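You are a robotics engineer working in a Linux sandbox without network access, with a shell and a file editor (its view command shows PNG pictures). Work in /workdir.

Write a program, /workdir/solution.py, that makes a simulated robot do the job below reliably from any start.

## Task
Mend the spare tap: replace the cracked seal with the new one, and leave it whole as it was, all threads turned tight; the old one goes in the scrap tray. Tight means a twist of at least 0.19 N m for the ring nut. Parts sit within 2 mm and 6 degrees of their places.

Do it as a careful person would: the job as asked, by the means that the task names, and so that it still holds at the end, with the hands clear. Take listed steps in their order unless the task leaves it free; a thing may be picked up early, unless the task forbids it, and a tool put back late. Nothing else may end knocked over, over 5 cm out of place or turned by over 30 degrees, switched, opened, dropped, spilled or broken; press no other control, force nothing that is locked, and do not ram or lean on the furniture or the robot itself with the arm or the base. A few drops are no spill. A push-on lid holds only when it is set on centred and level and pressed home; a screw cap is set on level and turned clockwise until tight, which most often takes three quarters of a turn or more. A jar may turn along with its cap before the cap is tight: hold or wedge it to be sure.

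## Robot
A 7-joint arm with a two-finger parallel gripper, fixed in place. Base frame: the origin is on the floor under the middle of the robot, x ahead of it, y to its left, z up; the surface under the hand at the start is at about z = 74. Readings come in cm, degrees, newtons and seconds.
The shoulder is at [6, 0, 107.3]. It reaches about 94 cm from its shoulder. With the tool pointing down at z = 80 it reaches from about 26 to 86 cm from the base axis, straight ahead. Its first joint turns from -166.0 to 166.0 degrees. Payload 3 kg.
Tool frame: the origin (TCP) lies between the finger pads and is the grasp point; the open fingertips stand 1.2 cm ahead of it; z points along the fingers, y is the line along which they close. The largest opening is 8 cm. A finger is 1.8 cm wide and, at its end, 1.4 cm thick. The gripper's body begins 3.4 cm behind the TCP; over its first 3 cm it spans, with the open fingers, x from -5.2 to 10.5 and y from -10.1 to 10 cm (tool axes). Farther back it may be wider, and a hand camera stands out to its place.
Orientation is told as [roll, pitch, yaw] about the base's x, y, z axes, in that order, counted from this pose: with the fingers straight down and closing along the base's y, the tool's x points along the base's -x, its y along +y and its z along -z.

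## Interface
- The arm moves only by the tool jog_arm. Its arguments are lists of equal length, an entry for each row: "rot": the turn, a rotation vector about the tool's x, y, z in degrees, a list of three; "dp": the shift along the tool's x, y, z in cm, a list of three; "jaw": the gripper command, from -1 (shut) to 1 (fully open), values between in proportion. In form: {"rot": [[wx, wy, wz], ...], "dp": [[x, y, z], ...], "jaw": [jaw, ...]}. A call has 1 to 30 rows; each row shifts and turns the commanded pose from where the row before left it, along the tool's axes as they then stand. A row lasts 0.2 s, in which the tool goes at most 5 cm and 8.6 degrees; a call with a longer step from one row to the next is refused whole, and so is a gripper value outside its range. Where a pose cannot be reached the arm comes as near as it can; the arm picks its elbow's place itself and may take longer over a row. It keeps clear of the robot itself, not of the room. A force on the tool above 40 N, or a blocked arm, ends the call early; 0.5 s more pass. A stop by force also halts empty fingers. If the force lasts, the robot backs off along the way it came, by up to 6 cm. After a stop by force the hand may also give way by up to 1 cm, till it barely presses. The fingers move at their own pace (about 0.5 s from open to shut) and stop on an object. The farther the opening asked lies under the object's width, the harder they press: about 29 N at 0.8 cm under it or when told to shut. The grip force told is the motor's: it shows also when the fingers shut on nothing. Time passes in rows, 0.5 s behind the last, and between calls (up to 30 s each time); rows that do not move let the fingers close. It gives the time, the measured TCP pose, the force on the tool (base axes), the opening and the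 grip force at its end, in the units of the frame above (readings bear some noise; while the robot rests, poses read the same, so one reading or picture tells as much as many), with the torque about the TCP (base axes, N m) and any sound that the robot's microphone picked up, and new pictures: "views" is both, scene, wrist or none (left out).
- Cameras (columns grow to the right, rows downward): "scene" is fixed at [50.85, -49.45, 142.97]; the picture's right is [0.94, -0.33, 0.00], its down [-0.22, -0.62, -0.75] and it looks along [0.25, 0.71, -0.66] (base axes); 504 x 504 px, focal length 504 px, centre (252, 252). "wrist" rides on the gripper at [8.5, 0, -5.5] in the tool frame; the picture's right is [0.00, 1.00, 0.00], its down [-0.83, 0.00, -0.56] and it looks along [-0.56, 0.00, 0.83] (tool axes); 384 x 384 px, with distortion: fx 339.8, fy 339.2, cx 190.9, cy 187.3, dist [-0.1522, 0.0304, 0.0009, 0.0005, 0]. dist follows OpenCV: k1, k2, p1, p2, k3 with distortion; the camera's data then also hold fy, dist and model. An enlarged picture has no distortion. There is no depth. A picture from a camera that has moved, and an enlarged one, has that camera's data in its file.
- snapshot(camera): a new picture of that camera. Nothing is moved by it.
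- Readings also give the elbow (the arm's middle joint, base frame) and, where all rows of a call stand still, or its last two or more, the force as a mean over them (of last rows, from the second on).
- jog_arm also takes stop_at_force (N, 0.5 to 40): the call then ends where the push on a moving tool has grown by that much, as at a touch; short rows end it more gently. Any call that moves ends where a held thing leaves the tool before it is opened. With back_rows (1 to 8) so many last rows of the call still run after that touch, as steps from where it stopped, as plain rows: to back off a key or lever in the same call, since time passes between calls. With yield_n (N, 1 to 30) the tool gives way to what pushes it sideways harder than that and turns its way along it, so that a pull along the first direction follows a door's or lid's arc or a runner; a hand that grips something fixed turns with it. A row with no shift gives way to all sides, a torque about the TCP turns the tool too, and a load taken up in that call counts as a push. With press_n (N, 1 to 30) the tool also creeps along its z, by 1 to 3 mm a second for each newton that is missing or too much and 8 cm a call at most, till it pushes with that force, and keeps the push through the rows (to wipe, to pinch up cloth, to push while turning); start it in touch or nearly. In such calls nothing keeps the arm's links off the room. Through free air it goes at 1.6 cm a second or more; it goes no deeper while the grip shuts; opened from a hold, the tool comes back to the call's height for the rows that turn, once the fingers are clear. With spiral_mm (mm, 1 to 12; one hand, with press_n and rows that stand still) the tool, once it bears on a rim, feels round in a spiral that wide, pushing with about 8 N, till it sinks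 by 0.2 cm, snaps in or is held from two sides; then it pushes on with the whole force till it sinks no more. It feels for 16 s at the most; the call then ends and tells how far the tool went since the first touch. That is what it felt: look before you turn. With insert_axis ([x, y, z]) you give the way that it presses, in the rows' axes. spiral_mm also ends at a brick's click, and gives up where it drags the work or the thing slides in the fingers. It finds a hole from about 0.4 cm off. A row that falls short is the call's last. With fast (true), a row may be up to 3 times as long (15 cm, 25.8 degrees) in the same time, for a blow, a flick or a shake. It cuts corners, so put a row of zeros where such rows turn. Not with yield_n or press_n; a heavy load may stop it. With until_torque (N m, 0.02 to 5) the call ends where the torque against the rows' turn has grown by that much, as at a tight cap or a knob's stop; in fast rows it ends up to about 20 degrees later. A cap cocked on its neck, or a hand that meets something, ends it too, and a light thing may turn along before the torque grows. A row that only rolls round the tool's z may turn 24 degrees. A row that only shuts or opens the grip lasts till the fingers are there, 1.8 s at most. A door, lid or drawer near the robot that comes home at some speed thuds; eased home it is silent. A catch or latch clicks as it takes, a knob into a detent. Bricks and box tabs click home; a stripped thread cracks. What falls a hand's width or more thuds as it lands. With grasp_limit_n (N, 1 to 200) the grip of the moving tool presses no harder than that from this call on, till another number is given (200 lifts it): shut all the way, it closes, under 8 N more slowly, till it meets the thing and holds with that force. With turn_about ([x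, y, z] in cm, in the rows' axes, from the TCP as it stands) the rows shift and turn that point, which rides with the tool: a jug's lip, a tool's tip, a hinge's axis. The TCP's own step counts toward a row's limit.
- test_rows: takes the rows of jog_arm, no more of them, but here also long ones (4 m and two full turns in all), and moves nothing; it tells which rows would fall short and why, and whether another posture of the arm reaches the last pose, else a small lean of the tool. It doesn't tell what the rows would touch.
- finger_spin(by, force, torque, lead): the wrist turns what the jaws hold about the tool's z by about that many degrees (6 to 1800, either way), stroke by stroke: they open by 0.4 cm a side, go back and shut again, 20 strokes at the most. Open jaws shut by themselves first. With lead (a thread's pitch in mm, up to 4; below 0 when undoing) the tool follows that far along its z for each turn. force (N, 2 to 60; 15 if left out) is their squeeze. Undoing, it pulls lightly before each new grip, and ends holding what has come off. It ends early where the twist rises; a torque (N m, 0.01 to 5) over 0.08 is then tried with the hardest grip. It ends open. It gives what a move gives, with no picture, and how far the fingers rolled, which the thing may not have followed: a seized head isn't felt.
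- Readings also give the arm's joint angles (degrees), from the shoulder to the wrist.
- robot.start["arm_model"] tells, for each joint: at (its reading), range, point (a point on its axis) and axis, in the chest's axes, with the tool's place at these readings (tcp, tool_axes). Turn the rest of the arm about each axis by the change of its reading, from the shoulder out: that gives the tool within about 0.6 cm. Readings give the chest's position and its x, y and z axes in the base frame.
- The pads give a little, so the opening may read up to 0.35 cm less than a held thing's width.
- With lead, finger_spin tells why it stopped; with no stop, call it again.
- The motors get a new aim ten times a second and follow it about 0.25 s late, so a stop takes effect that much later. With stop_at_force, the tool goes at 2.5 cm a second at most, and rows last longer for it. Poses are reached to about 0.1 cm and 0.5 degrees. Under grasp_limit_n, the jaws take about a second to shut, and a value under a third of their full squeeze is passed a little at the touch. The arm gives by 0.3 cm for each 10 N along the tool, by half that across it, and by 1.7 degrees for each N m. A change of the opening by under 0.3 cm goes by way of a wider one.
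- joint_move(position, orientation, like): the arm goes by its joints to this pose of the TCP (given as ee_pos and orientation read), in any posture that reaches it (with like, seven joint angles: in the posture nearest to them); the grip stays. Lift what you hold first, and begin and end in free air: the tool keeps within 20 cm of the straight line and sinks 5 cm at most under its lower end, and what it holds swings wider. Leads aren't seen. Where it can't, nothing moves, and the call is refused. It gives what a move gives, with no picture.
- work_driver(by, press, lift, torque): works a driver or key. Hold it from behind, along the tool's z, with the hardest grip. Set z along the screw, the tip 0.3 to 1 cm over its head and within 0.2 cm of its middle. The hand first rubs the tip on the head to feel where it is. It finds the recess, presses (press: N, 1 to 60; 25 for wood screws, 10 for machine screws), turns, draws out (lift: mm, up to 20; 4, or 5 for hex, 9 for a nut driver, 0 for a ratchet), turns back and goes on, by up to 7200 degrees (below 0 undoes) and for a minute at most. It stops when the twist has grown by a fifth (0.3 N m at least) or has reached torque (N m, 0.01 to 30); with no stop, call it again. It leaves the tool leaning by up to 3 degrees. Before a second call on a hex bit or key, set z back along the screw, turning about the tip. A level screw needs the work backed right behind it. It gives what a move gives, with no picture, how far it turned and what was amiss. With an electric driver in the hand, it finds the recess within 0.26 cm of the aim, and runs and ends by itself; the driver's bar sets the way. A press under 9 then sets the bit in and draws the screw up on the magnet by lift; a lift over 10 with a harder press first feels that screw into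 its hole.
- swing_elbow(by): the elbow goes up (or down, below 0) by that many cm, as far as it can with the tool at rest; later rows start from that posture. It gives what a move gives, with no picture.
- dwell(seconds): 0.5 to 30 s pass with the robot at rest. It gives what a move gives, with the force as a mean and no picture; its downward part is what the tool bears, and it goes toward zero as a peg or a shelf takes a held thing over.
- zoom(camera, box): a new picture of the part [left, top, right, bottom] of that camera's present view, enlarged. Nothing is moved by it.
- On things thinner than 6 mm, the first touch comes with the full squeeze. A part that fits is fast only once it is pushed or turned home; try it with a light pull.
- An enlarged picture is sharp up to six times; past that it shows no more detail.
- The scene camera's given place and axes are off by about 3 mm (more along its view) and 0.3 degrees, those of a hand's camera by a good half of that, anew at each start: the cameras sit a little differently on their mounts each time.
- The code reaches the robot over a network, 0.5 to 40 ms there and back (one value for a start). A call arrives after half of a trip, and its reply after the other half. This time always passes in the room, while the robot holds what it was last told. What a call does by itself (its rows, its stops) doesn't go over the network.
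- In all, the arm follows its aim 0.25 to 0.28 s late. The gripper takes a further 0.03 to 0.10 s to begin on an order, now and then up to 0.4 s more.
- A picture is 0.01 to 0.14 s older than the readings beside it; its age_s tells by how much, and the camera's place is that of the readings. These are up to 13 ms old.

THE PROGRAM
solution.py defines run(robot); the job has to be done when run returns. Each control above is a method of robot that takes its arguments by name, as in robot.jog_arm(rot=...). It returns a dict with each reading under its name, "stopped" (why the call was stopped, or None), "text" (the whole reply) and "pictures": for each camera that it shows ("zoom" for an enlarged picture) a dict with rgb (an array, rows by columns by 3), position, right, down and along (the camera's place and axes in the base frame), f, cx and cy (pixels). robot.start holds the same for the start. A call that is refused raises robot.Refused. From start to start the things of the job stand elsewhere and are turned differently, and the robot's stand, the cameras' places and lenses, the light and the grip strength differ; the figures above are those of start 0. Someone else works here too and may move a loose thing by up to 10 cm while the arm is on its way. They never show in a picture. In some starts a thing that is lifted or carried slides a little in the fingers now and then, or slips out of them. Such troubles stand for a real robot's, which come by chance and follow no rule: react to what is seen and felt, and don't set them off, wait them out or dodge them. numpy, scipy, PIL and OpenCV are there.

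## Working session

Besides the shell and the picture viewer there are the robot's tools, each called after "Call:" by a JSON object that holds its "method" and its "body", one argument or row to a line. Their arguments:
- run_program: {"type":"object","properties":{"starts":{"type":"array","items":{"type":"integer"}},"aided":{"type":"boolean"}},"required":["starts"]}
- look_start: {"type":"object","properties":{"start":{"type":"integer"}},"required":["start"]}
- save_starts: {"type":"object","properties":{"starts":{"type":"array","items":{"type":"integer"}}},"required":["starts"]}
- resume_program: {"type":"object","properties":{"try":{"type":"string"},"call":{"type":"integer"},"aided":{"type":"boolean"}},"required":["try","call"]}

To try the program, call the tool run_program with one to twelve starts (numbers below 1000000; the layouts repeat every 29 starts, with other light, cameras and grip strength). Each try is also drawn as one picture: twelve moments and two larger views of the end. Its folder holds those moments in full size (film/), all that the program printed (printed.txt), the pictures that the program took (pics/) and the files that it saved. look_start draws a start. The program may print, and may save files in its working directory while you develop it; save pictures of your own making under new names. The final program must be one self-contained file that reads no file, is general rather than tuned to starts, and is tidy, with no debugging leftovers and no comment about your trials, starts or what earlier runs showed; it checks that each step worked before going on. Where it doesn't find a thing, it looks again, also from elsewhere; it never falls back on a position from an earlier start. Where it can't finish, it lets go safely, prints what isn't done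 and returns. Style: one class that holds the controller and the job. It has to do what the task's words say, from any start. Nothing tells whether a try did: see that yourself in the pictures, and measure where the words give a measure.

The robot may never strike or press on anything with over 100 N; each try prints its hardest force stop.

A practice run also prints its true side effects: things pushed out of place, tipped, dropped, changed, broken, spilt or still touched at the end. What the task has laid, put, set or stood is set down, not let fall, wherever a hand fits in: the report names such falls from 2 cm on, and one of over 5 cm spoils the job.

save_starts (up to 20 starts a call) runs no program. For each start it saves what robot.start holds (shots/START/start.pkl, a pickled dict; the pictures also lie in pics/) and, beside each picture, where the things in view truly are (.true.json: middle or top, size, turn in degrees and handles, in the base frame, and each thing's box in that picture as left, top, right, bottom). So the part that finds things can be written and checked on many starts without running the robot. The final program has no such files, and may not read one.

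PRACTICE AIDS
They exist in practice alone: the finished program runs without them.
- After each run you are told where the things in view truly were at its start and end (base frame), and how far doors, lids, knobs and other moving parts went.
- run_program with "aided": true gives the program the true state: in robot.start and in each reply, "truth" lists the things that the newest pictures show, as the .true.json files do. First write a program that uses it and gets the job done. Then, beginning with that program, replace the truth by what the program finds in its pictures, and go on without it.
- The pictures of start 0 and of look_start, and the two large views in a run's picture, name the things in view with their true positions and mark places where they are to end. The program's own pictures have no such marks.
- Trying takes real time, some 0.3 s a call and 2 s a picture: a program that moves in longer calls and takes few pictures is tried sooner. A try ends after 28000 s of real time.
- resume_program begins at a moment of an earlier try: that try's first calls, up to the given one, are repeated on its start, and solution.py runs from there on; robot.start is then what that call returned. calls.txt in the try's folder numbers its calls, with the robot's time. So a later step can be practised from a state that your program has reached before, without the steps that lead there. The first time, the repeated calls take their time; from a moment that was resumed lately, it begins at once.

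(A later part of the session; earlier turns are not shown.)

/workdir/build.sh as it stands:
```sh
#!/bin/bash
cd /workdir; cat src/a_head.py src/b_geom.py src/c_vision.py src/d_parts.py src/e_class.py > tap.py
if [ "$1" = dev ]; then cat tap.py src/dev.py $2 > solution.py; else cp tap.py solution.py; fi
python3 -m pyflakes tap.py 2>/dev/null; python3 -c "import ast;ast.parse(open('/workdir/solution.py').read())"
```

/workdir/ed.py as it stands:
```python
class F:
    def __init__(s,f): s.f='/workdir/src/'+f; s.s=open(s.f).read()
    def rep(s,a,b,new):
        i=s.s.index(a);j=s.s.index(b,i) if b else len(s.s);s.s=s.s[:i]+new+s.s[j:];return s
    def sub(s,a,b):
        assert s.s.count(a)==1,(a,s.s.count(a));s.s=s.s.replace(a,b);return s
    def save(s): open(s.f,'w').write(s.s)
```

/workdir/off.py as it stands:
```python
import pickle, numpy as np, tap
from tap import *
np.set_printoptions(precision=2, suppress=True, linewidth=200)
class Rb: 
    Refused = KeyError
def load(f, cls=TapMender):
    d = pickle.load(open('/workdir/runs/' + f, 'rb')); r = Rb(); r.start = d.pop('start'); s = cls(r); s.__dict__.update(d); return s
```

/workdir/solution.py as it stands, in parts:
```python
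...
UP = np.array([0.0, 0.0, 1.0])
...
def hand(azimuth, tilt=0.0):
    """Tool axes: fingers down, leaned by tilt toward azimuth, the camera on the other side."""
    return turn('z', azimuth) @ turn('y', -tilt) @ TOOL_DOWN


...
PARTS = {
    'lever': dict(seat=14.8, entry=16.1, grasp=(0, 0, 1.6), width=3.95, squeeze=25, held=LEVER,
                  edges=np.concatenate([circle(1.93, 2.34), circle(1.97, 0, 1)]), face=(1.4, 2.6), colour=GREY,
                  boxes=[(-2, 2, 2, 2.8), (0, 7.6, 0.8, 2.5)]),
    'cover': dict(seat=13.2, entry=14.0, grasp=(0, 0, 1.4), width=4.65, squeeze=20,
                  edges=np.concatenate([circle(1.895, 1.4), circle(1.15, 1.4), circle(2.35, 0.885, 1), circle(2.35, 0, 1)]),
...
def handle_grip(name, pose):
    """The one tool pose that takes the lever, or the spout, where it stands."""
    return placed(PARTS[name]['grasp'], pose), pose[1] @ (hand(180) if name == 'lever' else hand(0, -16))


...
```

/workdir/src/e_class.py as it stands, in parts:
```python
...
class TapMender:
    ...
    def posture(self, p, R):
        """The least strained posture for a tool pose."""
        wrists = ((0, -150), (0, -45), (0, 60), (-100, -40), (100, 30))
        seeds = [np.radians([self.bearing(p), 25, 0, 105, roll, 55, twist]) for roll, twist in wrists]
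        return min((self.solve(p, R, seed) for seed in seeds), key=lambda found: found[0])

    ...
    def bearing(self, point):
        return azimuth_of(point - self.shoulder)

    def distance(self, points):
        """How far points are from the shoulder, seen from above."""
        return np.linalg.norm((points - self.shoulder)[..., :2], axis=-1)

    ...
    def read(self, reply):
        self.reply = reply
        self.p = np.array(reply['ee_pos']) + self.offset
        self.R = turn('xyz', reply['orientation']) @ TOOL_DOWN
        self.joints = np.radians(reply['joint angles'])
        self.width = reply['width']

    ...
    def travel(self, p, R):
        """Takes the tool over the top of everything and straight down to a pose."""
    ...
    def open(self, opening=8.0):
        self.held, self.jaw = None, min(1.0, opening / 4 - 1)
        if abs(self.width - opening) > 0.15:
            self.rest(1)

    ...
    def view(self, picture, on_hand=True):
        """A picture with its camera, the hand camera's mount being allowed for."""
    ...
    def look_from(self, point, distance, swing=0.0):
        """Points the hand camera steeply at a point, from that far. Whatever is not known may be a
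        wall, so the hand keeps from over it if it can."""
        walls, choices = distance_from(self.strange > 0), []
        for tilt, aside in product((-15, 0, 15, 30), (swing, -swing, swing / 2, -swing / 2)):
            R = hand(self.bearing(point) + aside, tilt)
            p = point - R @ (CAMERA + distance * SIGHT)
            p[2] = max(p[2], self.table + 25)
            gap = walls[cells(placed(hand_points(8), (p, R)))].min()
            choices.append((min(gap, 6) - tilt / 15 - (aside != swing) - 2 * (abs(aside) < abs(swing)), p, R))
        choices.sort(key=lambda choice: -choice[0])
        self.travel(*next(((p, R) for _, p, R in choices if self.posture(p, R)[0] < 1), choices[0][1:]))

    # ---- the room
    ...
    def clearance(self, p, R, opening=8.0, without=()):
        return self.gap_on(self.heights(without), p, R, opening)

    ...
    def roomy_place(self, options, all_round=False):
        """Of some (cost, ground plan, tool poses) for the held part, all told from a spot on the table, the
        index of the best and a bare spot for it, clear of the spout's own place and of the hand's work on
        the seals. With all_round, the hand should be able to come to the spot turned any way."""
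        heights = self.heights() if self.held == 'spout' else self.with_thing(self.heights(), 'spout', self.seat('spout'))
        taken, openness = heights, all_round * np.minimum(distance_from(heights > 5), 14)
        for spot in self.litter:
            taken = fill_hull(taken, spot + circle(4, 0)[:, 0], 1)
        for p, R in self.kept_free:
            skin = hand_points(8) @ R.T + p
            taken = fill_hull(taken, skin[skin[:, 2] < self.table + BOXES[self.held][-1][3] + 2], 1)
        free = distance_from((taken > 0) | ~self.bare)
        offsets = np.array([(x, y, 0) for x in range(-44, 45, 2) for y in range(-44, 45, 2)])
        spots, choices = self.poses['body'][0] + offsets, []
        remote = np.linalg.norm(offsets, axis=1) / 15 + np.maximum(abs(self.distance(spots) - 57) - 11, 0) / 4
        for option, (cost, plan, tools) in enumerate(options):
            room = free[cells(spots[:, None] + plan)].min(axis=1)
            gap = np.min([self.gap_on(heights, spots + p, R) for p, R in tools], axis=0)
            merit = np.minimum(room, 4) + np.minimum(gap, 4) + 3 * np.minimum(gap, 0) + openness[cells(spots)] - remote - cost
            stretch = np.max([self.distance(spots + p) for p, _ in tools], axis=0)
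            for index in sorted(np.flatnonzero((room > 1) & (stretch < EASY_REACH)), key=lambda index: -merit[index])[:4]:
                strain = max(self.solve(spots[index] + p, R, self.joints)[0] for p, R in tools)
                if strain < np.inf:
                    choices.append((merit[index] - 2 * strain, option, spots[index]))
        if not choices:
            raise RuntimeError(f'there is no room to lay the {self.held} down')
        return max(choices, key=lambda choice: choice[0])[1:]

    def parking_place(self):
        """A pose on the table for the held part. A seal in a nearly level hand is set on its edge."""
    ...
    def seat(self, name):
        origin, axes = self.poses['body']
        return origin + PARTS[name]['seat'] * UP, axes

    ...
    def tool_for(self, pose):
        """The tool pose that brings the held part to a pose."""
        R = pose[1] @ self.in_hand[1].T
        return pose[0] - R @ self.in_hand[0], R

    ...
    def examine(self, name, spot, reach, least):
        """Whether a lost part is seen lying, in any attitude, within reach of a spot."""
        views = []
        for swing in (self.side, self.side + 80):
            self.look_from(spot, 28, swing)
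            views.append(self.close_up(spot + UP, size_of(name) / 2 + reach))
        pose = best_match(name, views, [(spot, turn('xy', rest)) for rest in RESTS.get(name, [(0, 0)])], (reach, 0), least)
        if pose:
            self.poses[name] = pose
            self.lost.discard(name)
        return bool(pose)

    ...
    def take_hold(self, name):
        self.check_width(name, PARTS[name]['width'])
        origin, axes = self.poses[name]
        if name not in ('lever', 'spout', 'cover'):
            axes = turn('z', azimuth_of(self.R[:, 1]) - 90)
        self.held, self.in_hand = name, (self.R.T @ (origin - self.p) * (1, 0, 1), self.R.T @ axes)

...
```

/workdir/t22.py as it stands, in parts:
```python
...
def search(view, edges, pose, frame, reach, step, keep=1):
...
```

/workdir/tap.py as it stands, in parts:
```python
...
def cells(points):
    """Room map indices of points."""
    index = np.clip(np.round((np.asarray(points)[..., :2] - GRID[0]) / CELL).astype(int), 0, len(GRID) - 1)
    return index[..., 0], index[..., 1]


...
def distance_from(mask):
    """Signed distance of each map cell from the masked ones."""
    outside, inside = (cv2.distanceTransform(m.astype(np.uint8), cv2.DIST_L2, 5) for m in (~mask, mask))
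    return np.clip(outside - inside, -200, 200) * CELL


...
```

Call:
{"method": "run_program", "body": {
  "starts": [4000,4001,4002,4003,4004,4005,4006,4007,4008,4009,4010,4011]
}}

```text
start 4000: the program ran to its end; ended at 615 s after 397 calls; force stops 0; side effects: none; picture: runs/070_start4000/film.png
truly, at the start (base frame, cm): tap body middle [69.0, 18.7, 82.2], turned -91.0 degrees; new seal middle [57.0, 20.0, 74.5], turned -116.0 degrees; tap spout middle [62.8, 18.8, 82.7], turned -91.0 degrees; glide ring middle [69.0, 18.7, 85.0], turned -91.0 degrees; cover ring middle [69.0, 18.7, 87.9], turned -91.0 degrees; tap lever middle [66.3, 18.8, 90.0], turned -91.0 degrees; ring nut middle [69.0, 18.7, 86.4], turned -91.0 degrees; cracked seal middle [69.0, 18.7, 79.0], turned -91.0 degrees; scrap top [58.8, -0.9, 74.4], turned -59.0 degrees
truly, at the end (base frame, cm): tap body middle [69.0, 18.7, 82.2], turned -91.0 degrees; new seal middle [69.0, 18.7, 79.0], turned -149.0 degrees; tap spout middle [62.9, 19.0, 82.7], turned -93.0 degrees; glide ring middle [69.1, 18.7, 85.0], turned -93.0 degrees; cover ring middle [69.0, 18.6, 87.9], turned -89.0 degrees; tap lever middle [66.3, 18.8, 90.0], turned -91.0 degrees; ring nut middle [69.0, 18.7, 86.4], turned -150.0 degrees; cracked seal middle [58.3, -0.5, 74.9], turned -91.0 degrees; scrap top [58.9, -0.9, 74.4], turned -59.0 degrees; scrap tray middle [58.9, -0.9, 75.2], turned -59.0 degrees; leaflet middle [93.2, 4.6, 87.3], turned -77.0 degrees
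The tap is whole again with its new seal, and the old seal lies in the tray.

start 4001: the program ran to its end; ended at 687 s after 458 calls; force stops 0; side effects: none; picture: runs/070_start4001/film.png
truly, at the start (base frame, cm): tap body middle [23.5, 66.7, 82.2], turned -64.0 degrees; new seal middle [46.0, 72.1, 74.5], turned -27.0 degrees; tap spout middle [18.0, 64.0, 82.7], turned -64.0 degrees; glide ring middle [23.5, 66.7, 85.0], turned -64.0 degrees; cover ring middle [23.5, 66.7, 87.9], turned -64.0 degrees; tap lever middle [21.0, 65.5, 90.0], turned -64.0 degrees; ring nut middle [23.5, 66.7, 86.4], turned -64.0 degrees; cracked seal middle [23.5, 66.7, 79.0], turned -64.0 degrees; scrap top [42.2, 56.0, 74.4], turned -64.0 degrees; scrap tray middle [42.2, 56.0, 75.2], turned -64.0 degrees
truly, at the end (base frame, cm): tap body middle [23.5, 66.7, 82.2], turned -64.0 degrees; new seal middle [23.6, 66.8, 79.0], turned -65.0 degrees; tap spout middle [18.0, 64.2, 82.7], turned -65.0 degrees; glide ring middle [23.6, 66.7, 85.0], turned -66.0 degrees; cover ring middle [23.5, 66.7, 87.9], turned -64.0 degrees; tap lever middle [21.1, 65.5, 90.0], turned -64.0 degrees; ring nut middle [23.5, 66.7, 86.4], turned -90.0 degrees; cracked seal middle [41.5, 55.9, 74.9], turned -66.0 degrees; scrap top [42.2, 56.0, 74.4], turned -64.0 degrees; scrap tray middle [42.2, 56.0, 75.2], turned -64.0 degrees
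Trying to put back the nut: the fingers shut to 0.0 cm instead of on the nut
The tap is whole again with its new seal, and the old seal lies in the tray.

start 4002: the program ran to its end; ended at 639 s after 432 calls; force stops 0; side effects: none; picture: runs/070_start4002/film.png
truly, at the start (base frame, cm): tap body middle [76.7, 27.7, 82.2], turned -39.0 degrees; new seal middle [69.3, -14.1, 74.5], turned -44.0 degrees; tap spout middle [72.7, 22.9, 82.7], turned -39.0 degrees; glide ring middle [76.6, 27.7, 85.0], turned -39.0 degrees; cover ring middle [76.7, 27.7, 87.9], turned -39.0 degrees; tap lever middle [74.9, 25.6, 90.0], turned -39.0 degrees; ring nut middle [76.7, 27.7, 86.4], turned -39.0 degrees; cracked seal middle [76.7, 27.7, 79.0], turned -39.0 degrees; scrap top [71.7, 8.6, 74.4], turned 107.0 degrees
truly, at the end (base frame, cm): tap body middle [76.7, 27.7, 82.2], turned -39.0 degrees; new seal middle [76.7, 27.7, 79.0], turned -28.0 degrees; tap spout middle [72.7, 23.0, 82.7], turned -40.0 degrees; glide ring middle [76.7, 27.7, 85.0], turned -40.0 degrees; cover ring middle [76.6, 27.7, 87.9], turned -34.0 degrees; tap lever middle [74.9, 25.6, 90.0], turned -39.0 degrees; ring nut middle [76.7, 27.7, 86.4], turned -41.0 degrees; cracked seal middle [71.5, 8.9, 74.9], turned -38.0 degrees; scrap top [71.8, 8.6, 74.4], turned 107.0 degrees; scrap tray middle [71.8, 8.6, 75.2], turned 107.0 degrees; leaflet middle [103.9, 10.2, 87.3], turned -93.0 degrees
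Trying to take off the cover: the cover left the fingers
The tap is whole again with its new seal, and the old seal lies in the tray.

start 4003: the program ran to its end; ended at 420 s after 252 calls; force stops 0; side effects: mt lever on the floor; picture: runs/070_start4003/film.png
truly, at the start (base frame, cm): tap body middle [66.1, 26.8, 82.2], turned -121.0 degrees; new seal middle [68.5, 3.3, 74.5], turned 135.0 degrees; tap spout middle [60.8, 30.0, 82.7], turned -121.0 degrees; glide ring middle [66.0, 26.8, 85.0], turned -121.0 degrees; cover ring middle [66.1, 26.8, 87.9], turned -121.0 degrees; tap lever middle [63.7, 28.2, 90.0], turned -121.0 degrees; ring nut middle [66.1, 26.8, 86.4], turned -121.0 degrees; cracked seal middle [66.1, 26.8, 79.0], turned -121.0 degrees; scrap top [48.4, 15.0, 74.4], turned 179.0 degrees; scrap tray middle [48.4, 15.0, 75.2], turned 179.0 degrees
truly, at the end (base frame, cm): tap body middle [66.1, 26.8, 82.2], turned -121.0 degrees; new seal middle [68.5, 3.3, 74.5], turned 135.0 degrees; tap spout middle [60.8, 30.0, 82.7], turned -121.0 degrees; glide ring middle [66.0, 26.8, 85.0], turned -121.0 degrees; cover ring middle [66.1, 26.8, 87.9], turned -121.0 degrees; ring nut middle [66.1, 26.8, 86.4], turned -121.0 degrees; cracked seal middle [66.1, 26.8, 79.0], turned -121.0 degrees; scrap top [48.4, 15.0, 74.4], turned 179.0 degrees; leaflet middle [91.4, 23.5, 87.3], turned -91.0 degrees
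Trying to take off the lever: the lever left the fingers
Trying to take off the lever: the lever is not to be seen
Trying to take off the lever: the lever is not to be seen
Trying to take off the lever: the arm cannot reach its place
Trying to take off the lever: the arm cannot reach its place
Trying to take off the lever: the arm cannot reach its place
Trying to take off the lever: the arm cannot reach its place
Trying to take off the lever: the arm cannot reach its place
Not done: take off the lever; take off the cover; take off the nut; take off the spout; put the old seal in the tray; fit the new seal; put back the spout; put back the nut; put back the cover; put back the lever; see that the spout points to the front

start 4004: the program ran to its end; ended at 614 s after 405 calls; force stops 0; side effects: none; picture: runs/070_start4004/film.png
truly, at the start (base frame, cm): tap body middle [74.7, 8.5, 82.2], turned -93.0 degrees; new seal middle [61.6, -10.3, 74.5], turned 31.0 degrees; tap spout middle [68.5, 8.8, 82.7], turned -93.0 degrees; glide ring middle [74.7, 8.5, 85.0], turned -93.0 degrees; cover ring middle [74.7, 8.5, 87.9], turned -93.0 degrees; tap lever middle [72.0, 8.6, 90.0], turned -93.0 degrees; ring nut middle [74.7, 8.5, 86.4], turned -93.0 degrees; cracked seal middle [74.7, 8.5, 79.0], turned -93.0 degrees; scrap top [74.4, -12.0, 74.4], turned 107.0 degrees
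truly, at the end (base frame, cm): tap body middle [74.7, 8.5, 82.2], turned -93.0 degrees; new seal middle [74.8, 8.5, 79.0], turned -78.0 degrees; tap spout middle [68.6, 8.9, 82.7], turned -94.0 degrees; glide ring middle [74.8, 8.4, 85.0], turned -93.0 degrees; cover ring middle [74.7, 8.6, 87.9], turned -92.0 degrees; tap lever middle [72.0, 8.6, 90.0], turned -93.0 degrees; ring nut middle [74.7, 8.5, 86.4], turned -145.0 degrees; cracked seal middle [74.0, -11.5, 74.9], turned -83.0 degrees; scrap top [74.4, -12.0, 74.4], turned 107.0 degrees; scrap tray middle [74.4, -12.0, 75.2], turned 107.0 degrees; leaflet middle [97.0, -1.1, 87.3], turned -95.0 degrees
The tap is whole again with its new seal, and the old seal lies in the tray.

start 4005: the program ran to its end; ended at 746 s after 501 calls; force stops 0; side effects: none; picture: runs/070_start4005/film.png
truly, at the start (base frame, cm): tap body middle [64.4, 17.5, 82.2], turned -24.0 degrees; new seal middle [45.5, -3.1, 74.5], turned 83.0 degrees; tap spout middle [61.9, 11.9, 82.7], turned -24.0 degrees; glide ring middle [64.4, 17.5, 85.0], turned -24.0 degrees; cover ring middle [64.4, 17.5, 87.9], turned -24.0 degrees; tap lever middle [63.3, 15.0, 90.0], turned -24.0 degrees; ring nut middle [64.4, 17.5, 86.4], turned -24.0 degrees; cracked seal middle [64.4, 17.5, 79.0], turned -24.0 degrees; scrap top [67.4, -0.6, 74.4], turned -167.0 degrees; scrap tray middle [67.4, -0.6, 75.2], turned -167.0 degrees
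truly, at the end (base frame, cm): tap body middle [64.4, 17.5, 82.2], turned -24.0 degrees; new seal middle [64.5, 17.6, 79.0], turned 126.0 degrees; tap spout middle [61.9, 12.0, 82.7], turned -25.0 degrees; glide ring middle [64.5, 17.5, 85.0], turned -27.0 degrees; cover ring middle [64.4, 17.5, 87.9], turned -14.0 degrees; tap lever middle [63.3, 15.0, 90.0], turned -24.0 degrees; ring nut middle [64.4, 17.5, 86.4], turned -63.0 degrees; cracked seal middle [67.2, -1.0, 74.9], turned -27.0 degrees; scrap top [67.4, -0.6, 74.4], turned -167.0 degrees; scrap tray middle [67.4, -0.6, 75.2], turned -167.0 degrees; leaflet middle [88.5, 14.9, 87.3], turned -96.0 degrees
Trying to put back the spout: the spout stands proud of its seat
Trying to put back the nut: the fingers shut to 0.0 cm instead of on the nut
Trying to put back the cover: the cover left the fingers
The tap is whole again with its new seal, and the old seal lies in the tray.

start 4006: the program ran to its end; ended at 581 s after 373 calls; force stops 0; side effects: none; picture: runs/070_start4006/film.png
truly, at the start (base frame, cm): tap body middle [66.6, 19.5, 82.2], turned -127.0 degrees; new seal middle [55.2, -0.2, 74.5], turned 50.0 degrees; tap spout middle [61.6, 23.2, 82.7], turned -127.0 degrees; glide ring middle [66.6, 19.5, 85.0], turned -127.0 degrees; cover ring middle [66.6, 19.5, 87.9], turned -127.0 degrees; tap lever middle [64.4, 21.1, 90.0], turned -127.0 degrees; ring nut middle [66.6, 19.5, 86.4], turned -127.0 degrees; cracked seal middle [66.6, 19.5, 79.0], turned -127.0 degrees; scrap top [68.8, -6.2, 74.4], turned -59.0 degrees
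truly, at the end (base frame, cm): tap body middle [66.6, 19.5, 82.2], turned -127.0 degrees; new seal middle [66.6, 19.4, 79.0], turned 56.0 degrees; tap spout middle [61.8, 23.3, 82.7], turned -129.0 degrees; glide ring middle [66.6, 19.4, 85.0], turned -129.0 degrees; cover ring middle [66.6, 19.5, 87.9], turned -127.0 degrees; tap lever middle [64.4, 21.1, 90.0], turned -127.0 degrees; ring nut middle [66.6, 19.5, 86.4], turned 118.0 degrees; cracked seal middle [68.4, -5.8, 74.9], turned -135.0 degrees; scrap top [68.8, -6.2, 74.4], turned -59.0 degrees; leaflet middle [91.8, 10.5, 87.3], turned -86.0 degrees; scrap tray middle [68.8, -6.2, 75.2], turned -59.0 degrees
The tap is whole again with its new seal, and the old seal lies in the tray.

start 4007: the program ran to its end; ended at 731 s after 513 calls; force stops 0; side effects: none; picture: runs/070_start4007/film.png
truly, at the start (base frame, cm): tap body middle [68.1, 20.6, 82.2], turned -145.0 degrees; new seal middle [51.6, 1.3, 74.5], turned 147.0 degrees; tap spout middle [64.5, 25.6, 82.7], turned -145.0 degrees; glide ring middle [68.1, 20.6, 85.0], turned -145.0 degrees; cover ring middle [68.1, 20.6, 87.9], turned -145.0 degrees; tap lever middle [66.5, 22.8, 90.0], turned -145.0 degrees; ring nut middle [68.1, 20.6, 86.4], turned -145.0 degrees; cracked seal middle [68.1, 20.6, 79.0], turned -145.0 degrees; scrap top [64.9, -6.2, 74.4], turned -117.0 degrees; pump collar middle [51.0, -32.0, 75.4], turned -90.0 degrees; soap bottle middle [60.0, -29.0, 79.4], turned -90.0 degrees
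truly, at the end (base frame, cm): tap body middle [68.1, 20.5, 82.2], turned -145.0 degrees; new seal middle [68.2, 20.5, 79.0], turned 172.0 degrees; tap spout middle [64.6, 25.6, 82.7], turned -146.0 degrees; glide ring middle [68.1, 20.5, 85.0], turned -146.0 degrees; cover ring middle [68.1, 20.5, 87.9], turned -144.0 degrees; tap lever middle [66.5, 22.8, 90.0], turned -145.0 degrees; ring nut middle [68.1, 20.5, 86.4], turned -168.0 degrees; cracked seal middle [64.3, -5.6, 74.9], turned -153.0 degrees; scrap top [64.9, -6.2, 74.4], turned -117.0 degrees; leaflet middle [97.3, 17.5, 87.3], turned -83.0 degrees; scrap tray middle [64.9, -6.2, 75.2], turned -117.0 degrees
Trying to put back the nut: the nut left the fingers
Trying to put back the nut: the fingers shut to 0.0 cm instead of on the nut
The tap is whole again with its new seal, and the old seal lies in the tray.

start 4008: the program ran to its end; ended at 607 s after 403 calls; force stops 0; side effects: none; picture: runs/070_start4008/film.png
truly, at the start (base frame, cm): tap body middle [76.6, 3.7, 82.2], turned -122.0 degrees; new seal middle [57.7, 11.7, 74.5], turned 100.0 degrees; tap spout middle [71.4, 7.0, 82.7], turned -122.0 degrees; glide ring middle [76.6, 3.7, 85.0], turned -122.0 degrees; cover ring middle [76.6, 3.7, 87.9], turned -122.0 degrees; tap lever middle [74.3, 5.2, 90.0], turned -122.0 degrees; ring nut middle [76.6, 3.7, 86.4], turned -122.0 degrees; cracked seal middle [76.6, 3.7, 79.0], turned -122.0 degrees; scrap top [71.2, -21.3, 74.4], turned -69.0 degrees; pump collar middle [56.0, -42.0, 75.4], turned -90.0 degrees; soap bottle middle [65.0, -39.0, 79.4], turned -90.0 degrees; pump head middle [56.1, -51.5, 75.1], turned -90.0 degrees
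truly, at the end (base frame, cm): tap body middle [76.6, 3.7, 82.2], turned -122.0 degrees; new seal middle [76.7, 3.6, 79.0], turned 88.0 degrees; tap spout middle [71.4, 6.9, 82.7], turned -122.0 degrees; glide ring middle [76.6, 3.6, 85.0], turned -124.0 degrees; cover ring middle [76.6, 3.6, 87.9], turned -122.0 degrees; tap lever middle [74.3, 5.2, 90.0], turned -122.0 degrees; ring nut middle [76.6, 3.7, 86.4], turned 145.0 degrees; cracked seal middle [70.7, -20.6, 74.9], turned -127.0 degrees; scrap top [71.2, -21.3, 74.4], turned -69.0 degrees; leaflet middle [99.9, -3.6, 87.3], turned -95.0 degrees; scrap tray middle [71.2, -21.3, 75.2], turned -69.0 degrees
The tap is whole again with its new seal, and the old seal lies in the tray.

start 4009: the program ran to its end; ended at 621 s after 407 calls; force stops 0; side effects: none; picture: runs/070_start4009/film.png
truly, at the start (base frame, cm): tap body middle [9.0, 69.9, 82.2], turned -100.0 degrees; new seal middle [14.8, 49.7, 74.5], turned 22.0 degrees; tap spout middle [2.9, 71.0, 82.7], turned -100.0 degrees; glide ring middle [8.9, 70.0, 85.0], turned -100.0 degrees; cover ring middle [9.0, 69.9, 87.9], turned -100.0 degrees; tap lever middle [6.3, 70.4, 90.0], turned -100.0 degrees; ring nut middle [9.0, 69.9, 86.4], turned -100.0 degrees; cracked seal middle [9.0, 69.9, 79.0], turned -100.0 degrees; scrap top [28.8, 61.8, 74.4], turned -57.0 degrees
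truly, at the end (base frame, cm): tap body middle [9.0, 69.9, 82.2], turned -99.0 degrees; new seal middle [9.0, 69.9, 79.0], turned 16.0 degrees; tap spout middle [3.0, 70.9, 82.7], turned -100.0 degrees; glide ring middle [9.1, 69.9, 85.0], turned -100.0 degrees; cover ring middle [9.0, 69.9, 87.9], turned -99.0 degrees; tap lever middle [6.3, 70.4, 90.0], turned -99.0 degrees; ring nut middle [9.0, 69.9, 86.4], turned 121.0 degrees; cracked seal middle [28.2, 61.5, 74.9], turned -102.0 degrees; scrap top [28.9, 61.9, 74.4], turned -57.0 degrees; scrap tray middle [28.9, 61.9, 75.2], turned -57.0 degrees; leaflet middle [32.1, 93.4, 87.3], turned -53.0 degrees
The tap is whole again with its new seal, and the old seal lies in the tray.

start 4010: the program ran to its end; ended at 681 s after 465 calls; force stops 0; side effects: none; picture: runs/070_start4010/film.png
truly, at the start (base frame, cm): tap body middle [52.8, 45.8, 82.2], turned -101.0 degrees; new seal middle [41.5, 25.6, 74.5], turned 12.0 degrees; tap spout middle [46.7, 47.0, 82.7], turned -101.0 degrees; glide ring middle [52.7, 45.8, 85.0], turned -101.0 degrees; cover ring middle [52.8, 45.8, 87.9], turned -101.0 degrees; tap lever middle [50.0, 46.3, 90.0], turned -101.0 degrees; ring nut middle [52.8, 45.8, 86.4], turned -101.0 degrees; cracked seal middle [52.8, 45.8, 79.0], turned -101.0 degrees; scrap top [56.9, 18.1, 74.4], turned -93.0 degrees; scrap tray middle [56.9, 18.1, 75.2], turned -93.0 degrees; leaflet middle [79.1, 44.0, 87.3], turned -105.0 degrees; soap bottle middle [45.0, -4.0, 79.4], turned -90.0 degrees
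truly, at the end (base frame, cm): tap body middle [52.8, 45.8, 82.2], turned -102.0 degrees; new seal middle [52.7, 45.8, 79.0], turned 45.0 degrees; tap spout middle [46.8, 47.1, 82.7], turned -103.0 degrees; glide ring middle [52.8, 45.7, 85.0], turned -103.0 degrees; cover ring middle [52.8, 45.7, 87.9], turned -102.0 degrees; tap lever middle [50.0, 46.3, 90.0], turned -102.0 degrees; ring nut middle [52.8, 45.8, 86.4], turned -82.0 degrees; cracked seal middle [56.3, 18.4, 74.9], turned -110.0 degrees; scrap top [57.0, 18.2, 74.4], turned -93.0 degrees; leaflet middle [79.1, 44.0, 87.3], turned -105.0 degrees; scrap tray middle [57.0, 18.2, 75.2], turned -93.0 degrees
Trying to fit the new seal: the fingers shut to 0.0 cm instead of on the new seal
Trying to put back the cover: the cover left the fingers
The tap is whole again with its new seal, and the old seal lies in the tray.

start 4011: the program ran to its end; ended at 624 s after 415 calls; force stops 0; side effects: none; picture: runs/070_start4011/film.png
truly, at the start (base frame, cm): tap body middle [66.9, 21.7, 82.2], turned -72.0 degrees; new seal middle [50.2, 6.6, 74.5], turned -101.0 degrees; tap spout middle [61.0, 19.7, 82.7], turned -72.0 degrees; glide ring middle [66.8, 21.6, 85.0], turned -72.0 degrees; cover ring middle [66.9, 21.7, 87.9], turned -72.0 degrees; tap lever middle [64.2, 20.8, 90.0], turned -72.0 degrees; ring nut middle [66.9, 21.7, 86.4], turned -72.0 degrees; cracked seal middle [66.9, 21.7, 79.0], turned -72.0 degrees; scrap top [66.8, -4.0, 74.4], turned -126.0 degrees
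truly, at the end (base frame, cm): tap body middle [66.9, 21.6, 82.2], turned -72.0 degrees; new seal middle [66.9, 21.7, 79.0], turned -93.0 degrees; tap spout middle [61.0, 19.9, 82.7], turned -74.0 degrees; glide ring middle [67.0, 21.6, 85.0], turned -73.0 degrees; cover ring middle [66.9, 21.7, 87.9], turned -70.0 degrees; tap lever middle [64.3, 20.8, 90.0], turned -72.0 degrees; ring nut middle [66.9, 21.6, 86.4], turned -88.0 degrees; cracked seal middle [66.5, -3.3, 74.9], turned -80.0 degrees; scrap top [66.8, -4.0, 74.4], turned -126.0 degrees; scrap tray middle [66.8, -4.0, 75.2], turned -126.0 degrees; leaflet middle [93.4, 16.7, 87.3], turned -96.0 degrees
Trying to put back the cover: the fingers shut to 0.0 cm instead of on the cover
The tap is whole again with its new seal, and the old seal lies in the tray.
```

```bash
cd /workdir; awk '$1>=40 && $1<=56' runs/070_start4003/calls.txt | tr '\n' ';'; awk '$1>=195' runs/070_start4003/calls.txt | awk '{printf "%s:%s:%s ", $1,$2,substr($4,1,3)}'
```

```text
40 53.3 s jog_arm;41 54.2 s jog_arm;42 54.9 s jog_arm;43 55.6 s jog_arm;44 58.0 s jog_arm;45 59.4 s jog_arm;46 61.1 s jog_arm;47 62.7 s jog_arm;48 66.3 s jog_arm;49 67.2 s jog_arm;50 68.1 s jog_arm;51 68.8 s jog_arm;52 72.3 s joint_move;53 73.4 s jog_arm;54 73.4 s snapshot;55 73.5 s zoom;56 74.3 s jog_arm;195:341.8:jog 196:341.8:zoo 197:343.3:joi 198:344.4:jog 199:344.4:zoo 200:353.8:joi 201:354.9:jog 202:354.9:zoo 203:359.1:jog 204:360.1:jog 205:362.8:joi 206:363.9:jog 207:363.9:sna 208:364.0:zoo 209:364.8:jog 210:366.2:joi 211:367.3:jog 212:367.3:sna 213:369.6:joi 214:370.7:jog 215:370.7:zoo 216:374.4:jog 217:377.2:joi 218:378.3:jog 219:378.3:sna 220:378.4:zoo 221:379.3:jog 222:381.5:joi 223:383.3:jog 224:383.3:sna 225:385.6:joi 226:386.7:jog 227:386.7:zoo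 228:389.9:jog 229:392.8:joi 230:393.9:jog 231:393.9:sna 232:394.0:zoo 233:394.8:jog 234:396.2:joi 235:397.3:jog 236:397.3:sna 237:399.5:joi 238:400.6:jog 239:400.6:zoo 240:404.2:jog 241:407.1:joi 242:408.2:jog 243:408.2:sna 244:408.2:zoo 245:409.0:jog 246:411.2:joi 247:413.1:jog 248:413.1:sna 249:415.3:joi 250:416.4:jog 251:416.4:zoo 252:420.1:jog 
```

View /workdir/runs/070_start4003/film.png

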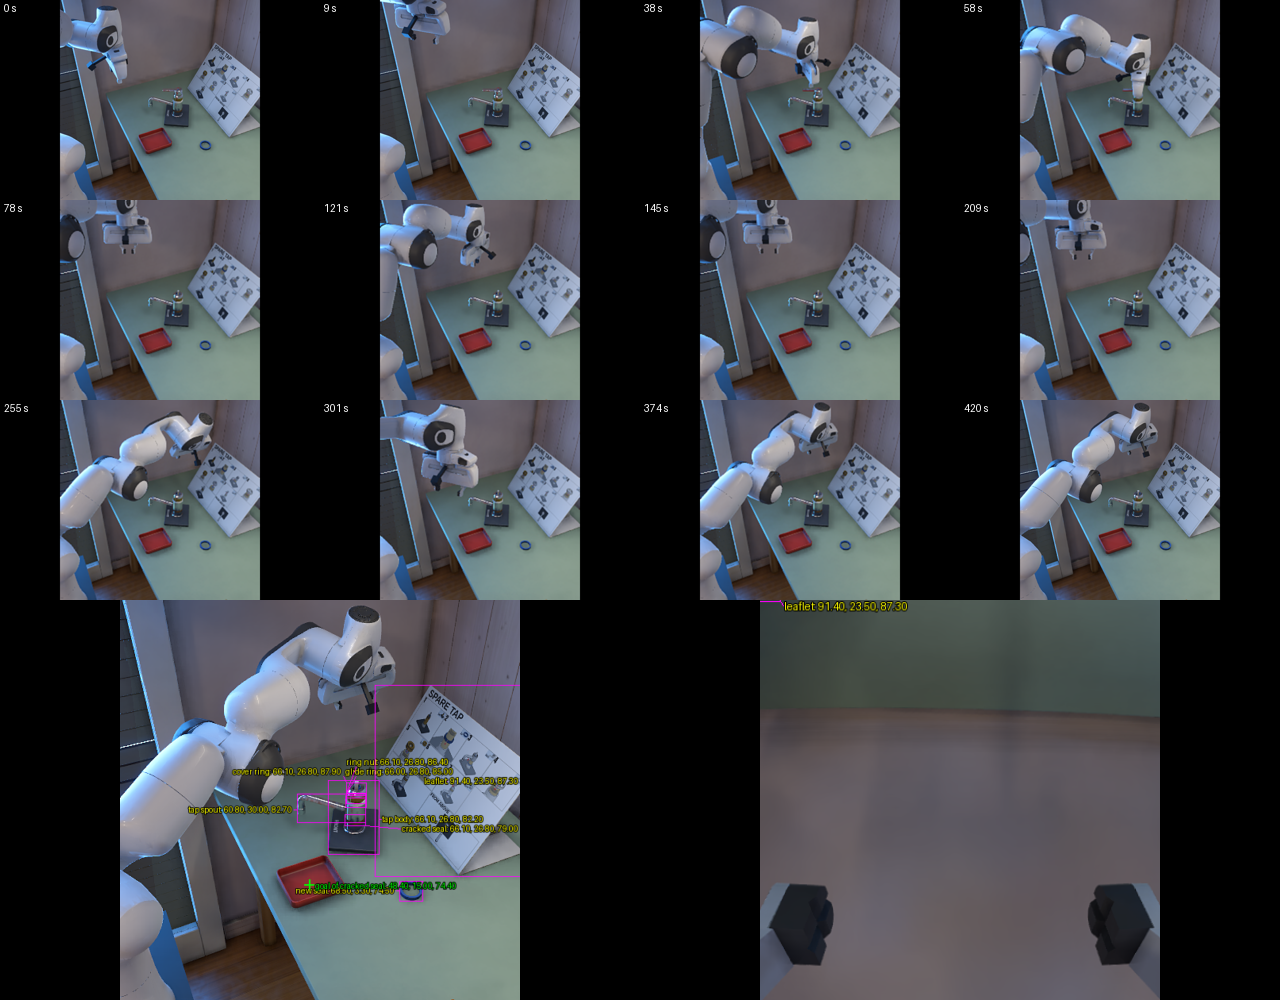

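```bash
cd /workdir && cat > tmp/drops.py <<'E'
import glob,re,numpy as np
rows=set()
for f in sorted(glob.glob('runs/*/log.txt')):
    L=open(f).read().split('\n')
    for i,l in enumerate(L):
        if 'left the tool' not in l: continue
        p=np.array(re.search(r'STOP \[([^\]]*)\]',l).group(1).split(),float)
        m=next((re.search(r"the ([a-z ]+) left the fingers",x) for x in L[i:i+6] if 'left the fingers' in x),None)
        if not m: continue
        n=m.group(1)
        e=next((x for x in L[i+1:] if re.search(r'(examine %s .* True |seen_on_tap %s True)'%(n,n),x) and 'TRUE' in x),None)
        if not e: continue
        q=np.array(re.search(r'TRUE \[([^\]]*)\]',e).group(1).split(','),float)
        rows.add((n,int(round(p[2]-74)),int(round(np.linalg.norm((q-p)[:2]))),re.search(r'tilt (\S+)',e).group(1)))
for n in sorted({r[0] for r in rows}): print(n,' '.join('h%d:%dcm/%s'%r[1:] for r in sorted(rows) if r[0]==n))
E
python3 tmp/drops.py
```

```text
cover h16:0cm/0 h18:0cm/0 h19:0cm/0 h21:0cm/0 h21:12cm/0 h22:2cm/0
lever h3:5cm/0 h8:3cm/0 h14:7cm/180 h16:3cm/180 h16:8cm/0 h19:10cm/0 h20:3cm/0 h20:10cm/180 h20:13cm/89 h21:5cm/180 h21:16cm/178 h22:5cm/0 h22:26cm/180 h25:10cm/89
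nut h16:0cm/0 h17:1cm/0 h19:0cm/0 h20:2cm/0 h21:18cm/0 h22:14cm/180 h23:4cm/0
old seal h9:0cm/0 h21:13cm/19 h22:10cm/0
spout h14:1cm/1 h15:1cm/0 h17:5cm/2 h21:1cm/7 h22:5cm/2
```

```bash
cd /workdir && cat > tmp/edge.py <<'E'
from off import *
import glob,sys
for d in sorted(glob.glob('runs/069_*')+glob.glob('runs/061_*')):
    f=sorted(glob.glob(d+'/st06_*'))
    if not f: continue
    s=load(f[0][5:])
    air=distance_from(~s.bare & (s.strange==0))
    print(d[14:], ' '.join('%s %.0f'%(n[:3],air[cells(s.poses[n][0])]) for n in ('body','lever','cover','nut','spout')), end=' | ')
E
PYTHONPATH=.:$PYTHONPATH python3 tmp/edge.py; grep -n -A6 "^def distance_from" src/*.py
```

```text
2001 bod 28 lev 12 cov 8 nut 10 spo 8 | 2012 bod 15 lev 7 cov 5 nut 18 spo 18 | 2013 bod 27 lev 12 cov 15 nut 15 spo 17 | 2014 bod 28 lev 20 cov 8 nut 10 spo 18 | 2015 bod 22 lev 12 cov 12 nut 13 spo 18 | 2016 bod 23 lev 32 cov 8 nut 7 spo 21 | 2017 bod 19 lev 11 cov 23 nut 9 spo 25 | 2018 bod 28 lev 18 cov 8 nut 12 spo 18 | 2019 bod 21 lev 13 cov 8 nut 22 spo 19 | 2020 bod 29 lev 21 cov 29 nut 7 spo 19 | 2021 bod 27 lev 23 cov 13 nut 9 spo 13 | 2030 bod 28 lev 12 cov 8 nut 12 spo 12 | 1004 bod 20 lev 10 cov 8 nut 18 spo 18 | 1007 bod 29 lev 21 cov 23 nut 7 spo 15 | 1009 bod 20 lev 11 cov 14 nut 6 spo 8 | 1016 bod 28 lev 12 cov 14 nut 14 spo 27 | 1021 bod 28 lev 14 cov 18 nut 10 spo 19 | 1024 bod 24 lev 16 cov 10 nut 8 spo 16 | 19 bod 29 lev 23 cov 29 nut 9 spo 19 | 2004 bod 26 lev 10 cov 17 nut 14 spo 14 | 21 bod 30 lev 18 cov 24 nut 8 spo 18 | 25 bod 31 lev 25 cov 11 nut 26 spo 17 | 3000 bod 29 lev 20 cov 8 nut 10 spo 18 | 3004 bod 28 lev 18 cov 8 nut 11 spo 19 | src/d_parts.py:220:def distance_from(mask):
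src/d_parts.py-221-    """Signed distance of each map cell from the masked ones."""
src/d_parts.py-222-    outside, inside = (cv2.distanceTransform(m.astype(np.uint8), cv2.DIST_L2, 5) for m in (~mask, mask))
src/d_parts.py-223-    return np.clip(outside - inside, -200, 200) * CELL
src/d_parts.py-224-
src/d_parts.py-225-
src/d_parts.py-226-def to_map(view, image, z):
```

```bash
cd /workdir && cat > tmp/parks.py <<'E'
from off import *
import glob,sys
from multiprocessing import Pool
def one(d):
    s=load(sorted(glob.glob(d+'/st02_*'),key=lambda f:int(f.split('_')[-1][:-4]))[0][5:])
    air=distance_from(~s.bare & (s.strange==0)); out=[]
    for n in ('lever','cover','nut','spout'):
        o,a=s.seat(n)
        p,R=handle_grip(n,(o,a)) if n in('lever','spout') else (o+PARTS[n]['grasp'],hand(s.bearing(o)+(45 if n=='cover' else 165)))
        s.p,s.R,s.width=p,R,PARTS[n]['width']; s.take_hold(n); s.p=p+(17.4-PARTS[n]['seat'])*UP; s.joints=s.posture(s.p,R)[1]
        pose=s.parking_place(); t=s.tool_for(pose)
        out.append((air[cells(pose[0])],s.distance(t[0]),min(s.clearance(*t),6),np.linalg.norm((pose[0]-o)[:2])))
        s.poses[n]=pose; s.held=None
    return out
if __name__=='__main__':
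    ds=sorted(glob.glob('runs/069_*')+glob.glob('runs/061_*')+['runs/063_start3002'])
    r=np.array(Pool(4).map(one,ds))
    for i,n in enumerate(('lever','cover','nut','spout')):
        print(n,' '.join('%s %s'%(k,np.percentile(r[:,i,j],[0,20,50,80,100]).round(0 if j!=2 else 1)) for j,k in enumerate(('edge','reach','clear','way'))))
E
export OMP_NUM_THREADS=1; PYTHONPATH=.:$PYTHONPATH python3 tmp/parks.py
PYTHONPATH=.:$PYTHONPATH python3 - <<'E'
from ed import F
f=F('e_class.py')
f.sub('''        for option, (cost, plan, tools) in enumerate(options):
''','''        remote += np.maximum(18 - distance_from(~self.bare & (self.strange == 0))[cells(spots)], 0) ** 2 / 40
        for option, (cost, plan, tools) in enumerate(options):
''')
f.sub('''        index of the best and a bare spot for it, clear of the spout's own place and of the hand's work on
        the seals. With all_round, the hand should be able to come to the spot turned any way."""''',
'''        index of the best and a bare spot for it: well in from the table's edge, and clear of the spout's own place
        and of the hand's work on the seals. With all_round, the hand should be able to come to it turned any way."""''')
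f.sub('''        wall, so the hand keeps from over it if it can."""''','''        wall, so the hand keeps from over it if it can. Returns whether the arm reaches such a view."""''')
f.sub("(swing, -swing, swing / 2, -swing / 2)):","(swing, -swing, swing / 2, -swing / 2, swing / 4)):")
f.sub("- 2 * (abs(aside) < abs(swing)), p, R))","- 4 * (abs(swing) - abs(aside)) / max(abs(swing), 1), p, R))")
f.sub('''        choices.sort(key=lambda choice: -choice[0])
        self.travel(*next(((p, R) for _, p, R in choices if self.posture(p, R)[0] < 1), choices[0][1:]))
''','''        for _, p, R in sorted(choices, key=lambda choice: -choice[0]):
            if self.posture(p, R)[0] < 1:
                self.travel(p, R)
                return True
        return False
''')
f.sub('''            self.look_from(spot, 28, swing)
''','''            if not self.look_from(spot, 28, swing):
                return False
''')
f.save()
E
./build.sh; echo; PYTHONPATH=.:$PYTHONPATH python3 tmp/parks.py
```

```text
lever edge [10. 12. 15. 21. 33.] reach [49. 60. 66. 67. 68.] clear [3.8 4.  4.3 4.7 6. ] way [18. 18. 20. 28. 36.]
cover edge [ 5.  8. 12. 23. 29.] reach [46. 51. 65. 68. 73.] clear [3.2 4.  4.2 4.7 4.9] way [14. 17. 20. 25. 30.]
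nut edge [ 6.  7. 10. 14. 26.] reach [46. 51. 55. 67. 72.] clear [2.  4.  4.2 5.2 5.7] way [12. 21. 30. 32. 38.]
spout edge [ 6. 14. 18. 19. 25.] reach [48. 54. 67. 76. 78.] clear [3.  4.  5.5 6.  6. ] way [13. 17. 26. 34. 44.]

lever edge [14. 15. 17. 22. 33.] reach [55. 64. 67. 68. 69.] clear [3.8 4.  4.2 4.8 6. ] way [17. 18. 19. 28. 36.]
cover edge [11. 13. 17. 23. 32.] reach [46. 58. 68. 70. 78.] clear [3.6 4.  4.  4.6 5.5] way [12. 17. 23. 34. 42.]
nut edge [ 9. 14. 20. 25. 28.] reach [52. 56. 68. 75. 79.] clear [2.5 3.8 4.2 4.5 5.8] way [13. 18. 28. 35. 44.]
spout edge [ 8. 15. 17. 25. 32.] reach [47. 56. 75. 78. 79.] clear [2.  4.  4.5 6.  6. ] way [13. 17. 27. 38. 46.]
```

```bash
cd /workdir && export OMP_NUM_THREADS=1; PYTHONPATH=.:$PYTHONPATH python3 - <<'E'
from ed import F
f=F('e_class.py')
f.sub('''        remote += np.maximum(18 - distance_from(~self.bare & (self.strange == 0))[cells(spots)], 0) ** 2 / 40
''','''        inland = 23 if self.held == 'lever' else 14     # the lever tumbles far if it falls
        remote += np.maximum(inland - distance_from(~self.bare & (self.strange == 0))[cells(spots)], 0) ** 2 / 35
''').save()
E
./build.sh; PYTHONPATH=.:$PYTHONPATH python3 tmp/parks.py; grep -n -A16 "def look_from" src/e_class.py
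```

```text
lever edge [14. 19. 21. 23. 34.] reach [55. 65. 67. 69. 74.] clear [2.5 3.7 4.1 4.8 6. ] way [17. 18. 20. 35. 44.]
cover edge [ 8. 11. 14. 18. 29.] reach [46. 57. 66. 68. 74.] clear [3.2 4.  4.3 4.9 6. ] way [12. 17. 20. 30. 36.]
nut edge [ 7.  9. 11. 15. 32.] reach [48. 53. 56. 70. 75.] clear [2.5 3.9 4.2 5.  5.4] way [15. 20. 27. 33. 38.]
spout edge [ 8. 12. 18. 20. 31.] reach [48. 54. 75. 78. 79.] clear [1.4 4.  4.5 6.  6. ] way [13. 18. 28. 38. 46.]
291:    def look_from(self, point, distance, swing=0.0):
292-        """Points the hand camera steeply at a point, from that far. Whatever is not known may be a
293-        wall, so the hand keeps from over it if it can. Returns whether the arm reaches such a view."""
294-        walls, choices = distance_from(self.strange > 0), []
295-        for tilt, aside in product((-15, 0, 15, 30), (swing, -swing, swing / 2, -swing / 2, swing / 4)):
296-            R = hand(self.bearing(point) + aside, tilt)
297-            p = point - R @ (CAMERA + distance * SIGHT)
298-            p[2] = max(p[2], self.table + 25)
299-            gap = walls[cells(placed(hand_points(8), (p, R)))].min()
300-            choices.append((min(gap, 6) - tilt / 15 - (aside != swing) - 4 * (abs(swing) - abs(aside)) / max(abs(swing), 1), p, R))
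301-        for _, p, R in sorted(choices, key=lambda choice: -choice[0]):
302-            if self.posture(p, R)[0] < 1:
303-                self.travel(p, R)
304-                return True
305-        return False
306-
307-    # ---- the room
```

```bash
cd /workdir && export OMP_NUM_THREADS=1; PYTHONPATH=.:$PYTHONPATH python3 - <<'E'
from ed import F
f=F('e_class.py')
f.sub("for tilt, aside in product((-15, 0, 15, 30), (swing, -swing, swing / 2, -swing / 2, swing / 4)):","for tilt, share in product((-15, 0, 15, 30), (1, -1, 0.5, -0.5, 0.25) if swing else (1,)):")
f.sub("R = hand(self.bearing(point) + aside, tilt)","R = hand(self.bearing(point) + share * swing, tilt)")
f.sub("- (aside != swing) - 4 * (abs(swing) - abs(aside)) / max(abs(swing), 1), p, R))","- (share < 1) - 4 * (1 - abs(share)), p, R))").save()
E
./build.sh; cat > tmp/parks2.py <<'E'
import sys; sys.path.insert(0,'tmp')
from parks import *
by={}
for f in sorted(glob.glob('runs/*/st02_*')):
    d=f.rsplit('/',1)[0]
    if glob.glob(d+'/st01_*'): by[int(d.split('start')[1])%29]=d
ks=sorted(by); r=np.array(Pool(4).map(one,[by[k] for k in ks])); print(len(ks))
for k,x in zip(ks,r):
    if x[:,2].min()<3.3 or x[0,0]<17 or x[:,3].max()>41: print(k,' | '.join('e%.0f r%.0f c%.1f w%.0f'%tuple(y) for y in x))
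E
PYTHONPATH=.:$PYTHONPATH python3 tmp/parks2.py
```

```text
29
0 e16 r72 c4.4 w18 | e8 r59 c4.5 w20 | e10 r53 c5.1 w27 | e12 r54 c4.2 w18
1 e22 r55 c6.0 w36 | e12 r63 c4.3 w24 | e14 r72 c4.0 w21 | e29 r65 c4.5 w43
4 e20 r68 c4.2 w16 | e11 r64 c3.9 w25 | e14 r52 c4.0 w34 | e16 r52 c4.0 w43
7 e32 r68 c3.6 w39 | e14 r50 c4.4 w30 | e25 r76 c4.0 w45 | e16 r78 c6.0 w16
8 e24 r67 c6.0 w45 | e13 r71 c4.3 w20 | e21 r78 c4.1 w18 | e13 r78 c6.0 w27
10 e18 r65 c4.2 w17 | e8 r54 c3.9 w19 | e22 r69 c4.8 w36 | e16 r54 c3.0 w13
11 e19 r59 c2.5 w33 | e22 r68 c3.6 w12 | e32 r72 c2.7 w38 | e18 r78 c6.0 w17
12 e16 r67 c5.0 w19 | e15 r54 c5.0 w36 | e7 r51 c4.1 w20 | e17 r52 c6.0 w14
14 e20 r55 c3.0 w44 | e14 r66 c4.0 w18 | e16 r75 c4.0 w15 | e18 r49 c4.9 w13
15 e33 r66 c4.0 w36 | e9 r74 c4.2 w17 | e7 r50 c3.3 w24 | e19 r75 c4.0 w43
16 e23 r71 c4.2 w20 | e11 r64 c4.5 w25 | e9 r48 c4.6 w32 | e31 r76 c1.4 w17
18 e20 r64 c3.2 w36 | e10 r71 c4.2 w26 | e10 r53 c5.0 w30 | e20 r78 c6.0 w20
21 e22 r68 c6.0 w27 | e24 r68 c4.9 w17 | e12 r55 c3.5 w21 | e10 r62 c4.0 w41
24 e28 r68 c4.4 w43 | e12 r50 c4.0 w16 | e12 r66 c3.6 w23 | e18 r75 c4.5 w20
26 e17 r68 c4.7 w20 | e19 r56 c4.4 w14 | e22 r74 c3.5 w17 | e31 r70 c2.0 w44
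```

```bash
cd /workdir && ./build.sh dev && rm -rf src_v10 && cp -r src src_v10
```

```text
(no output)
```

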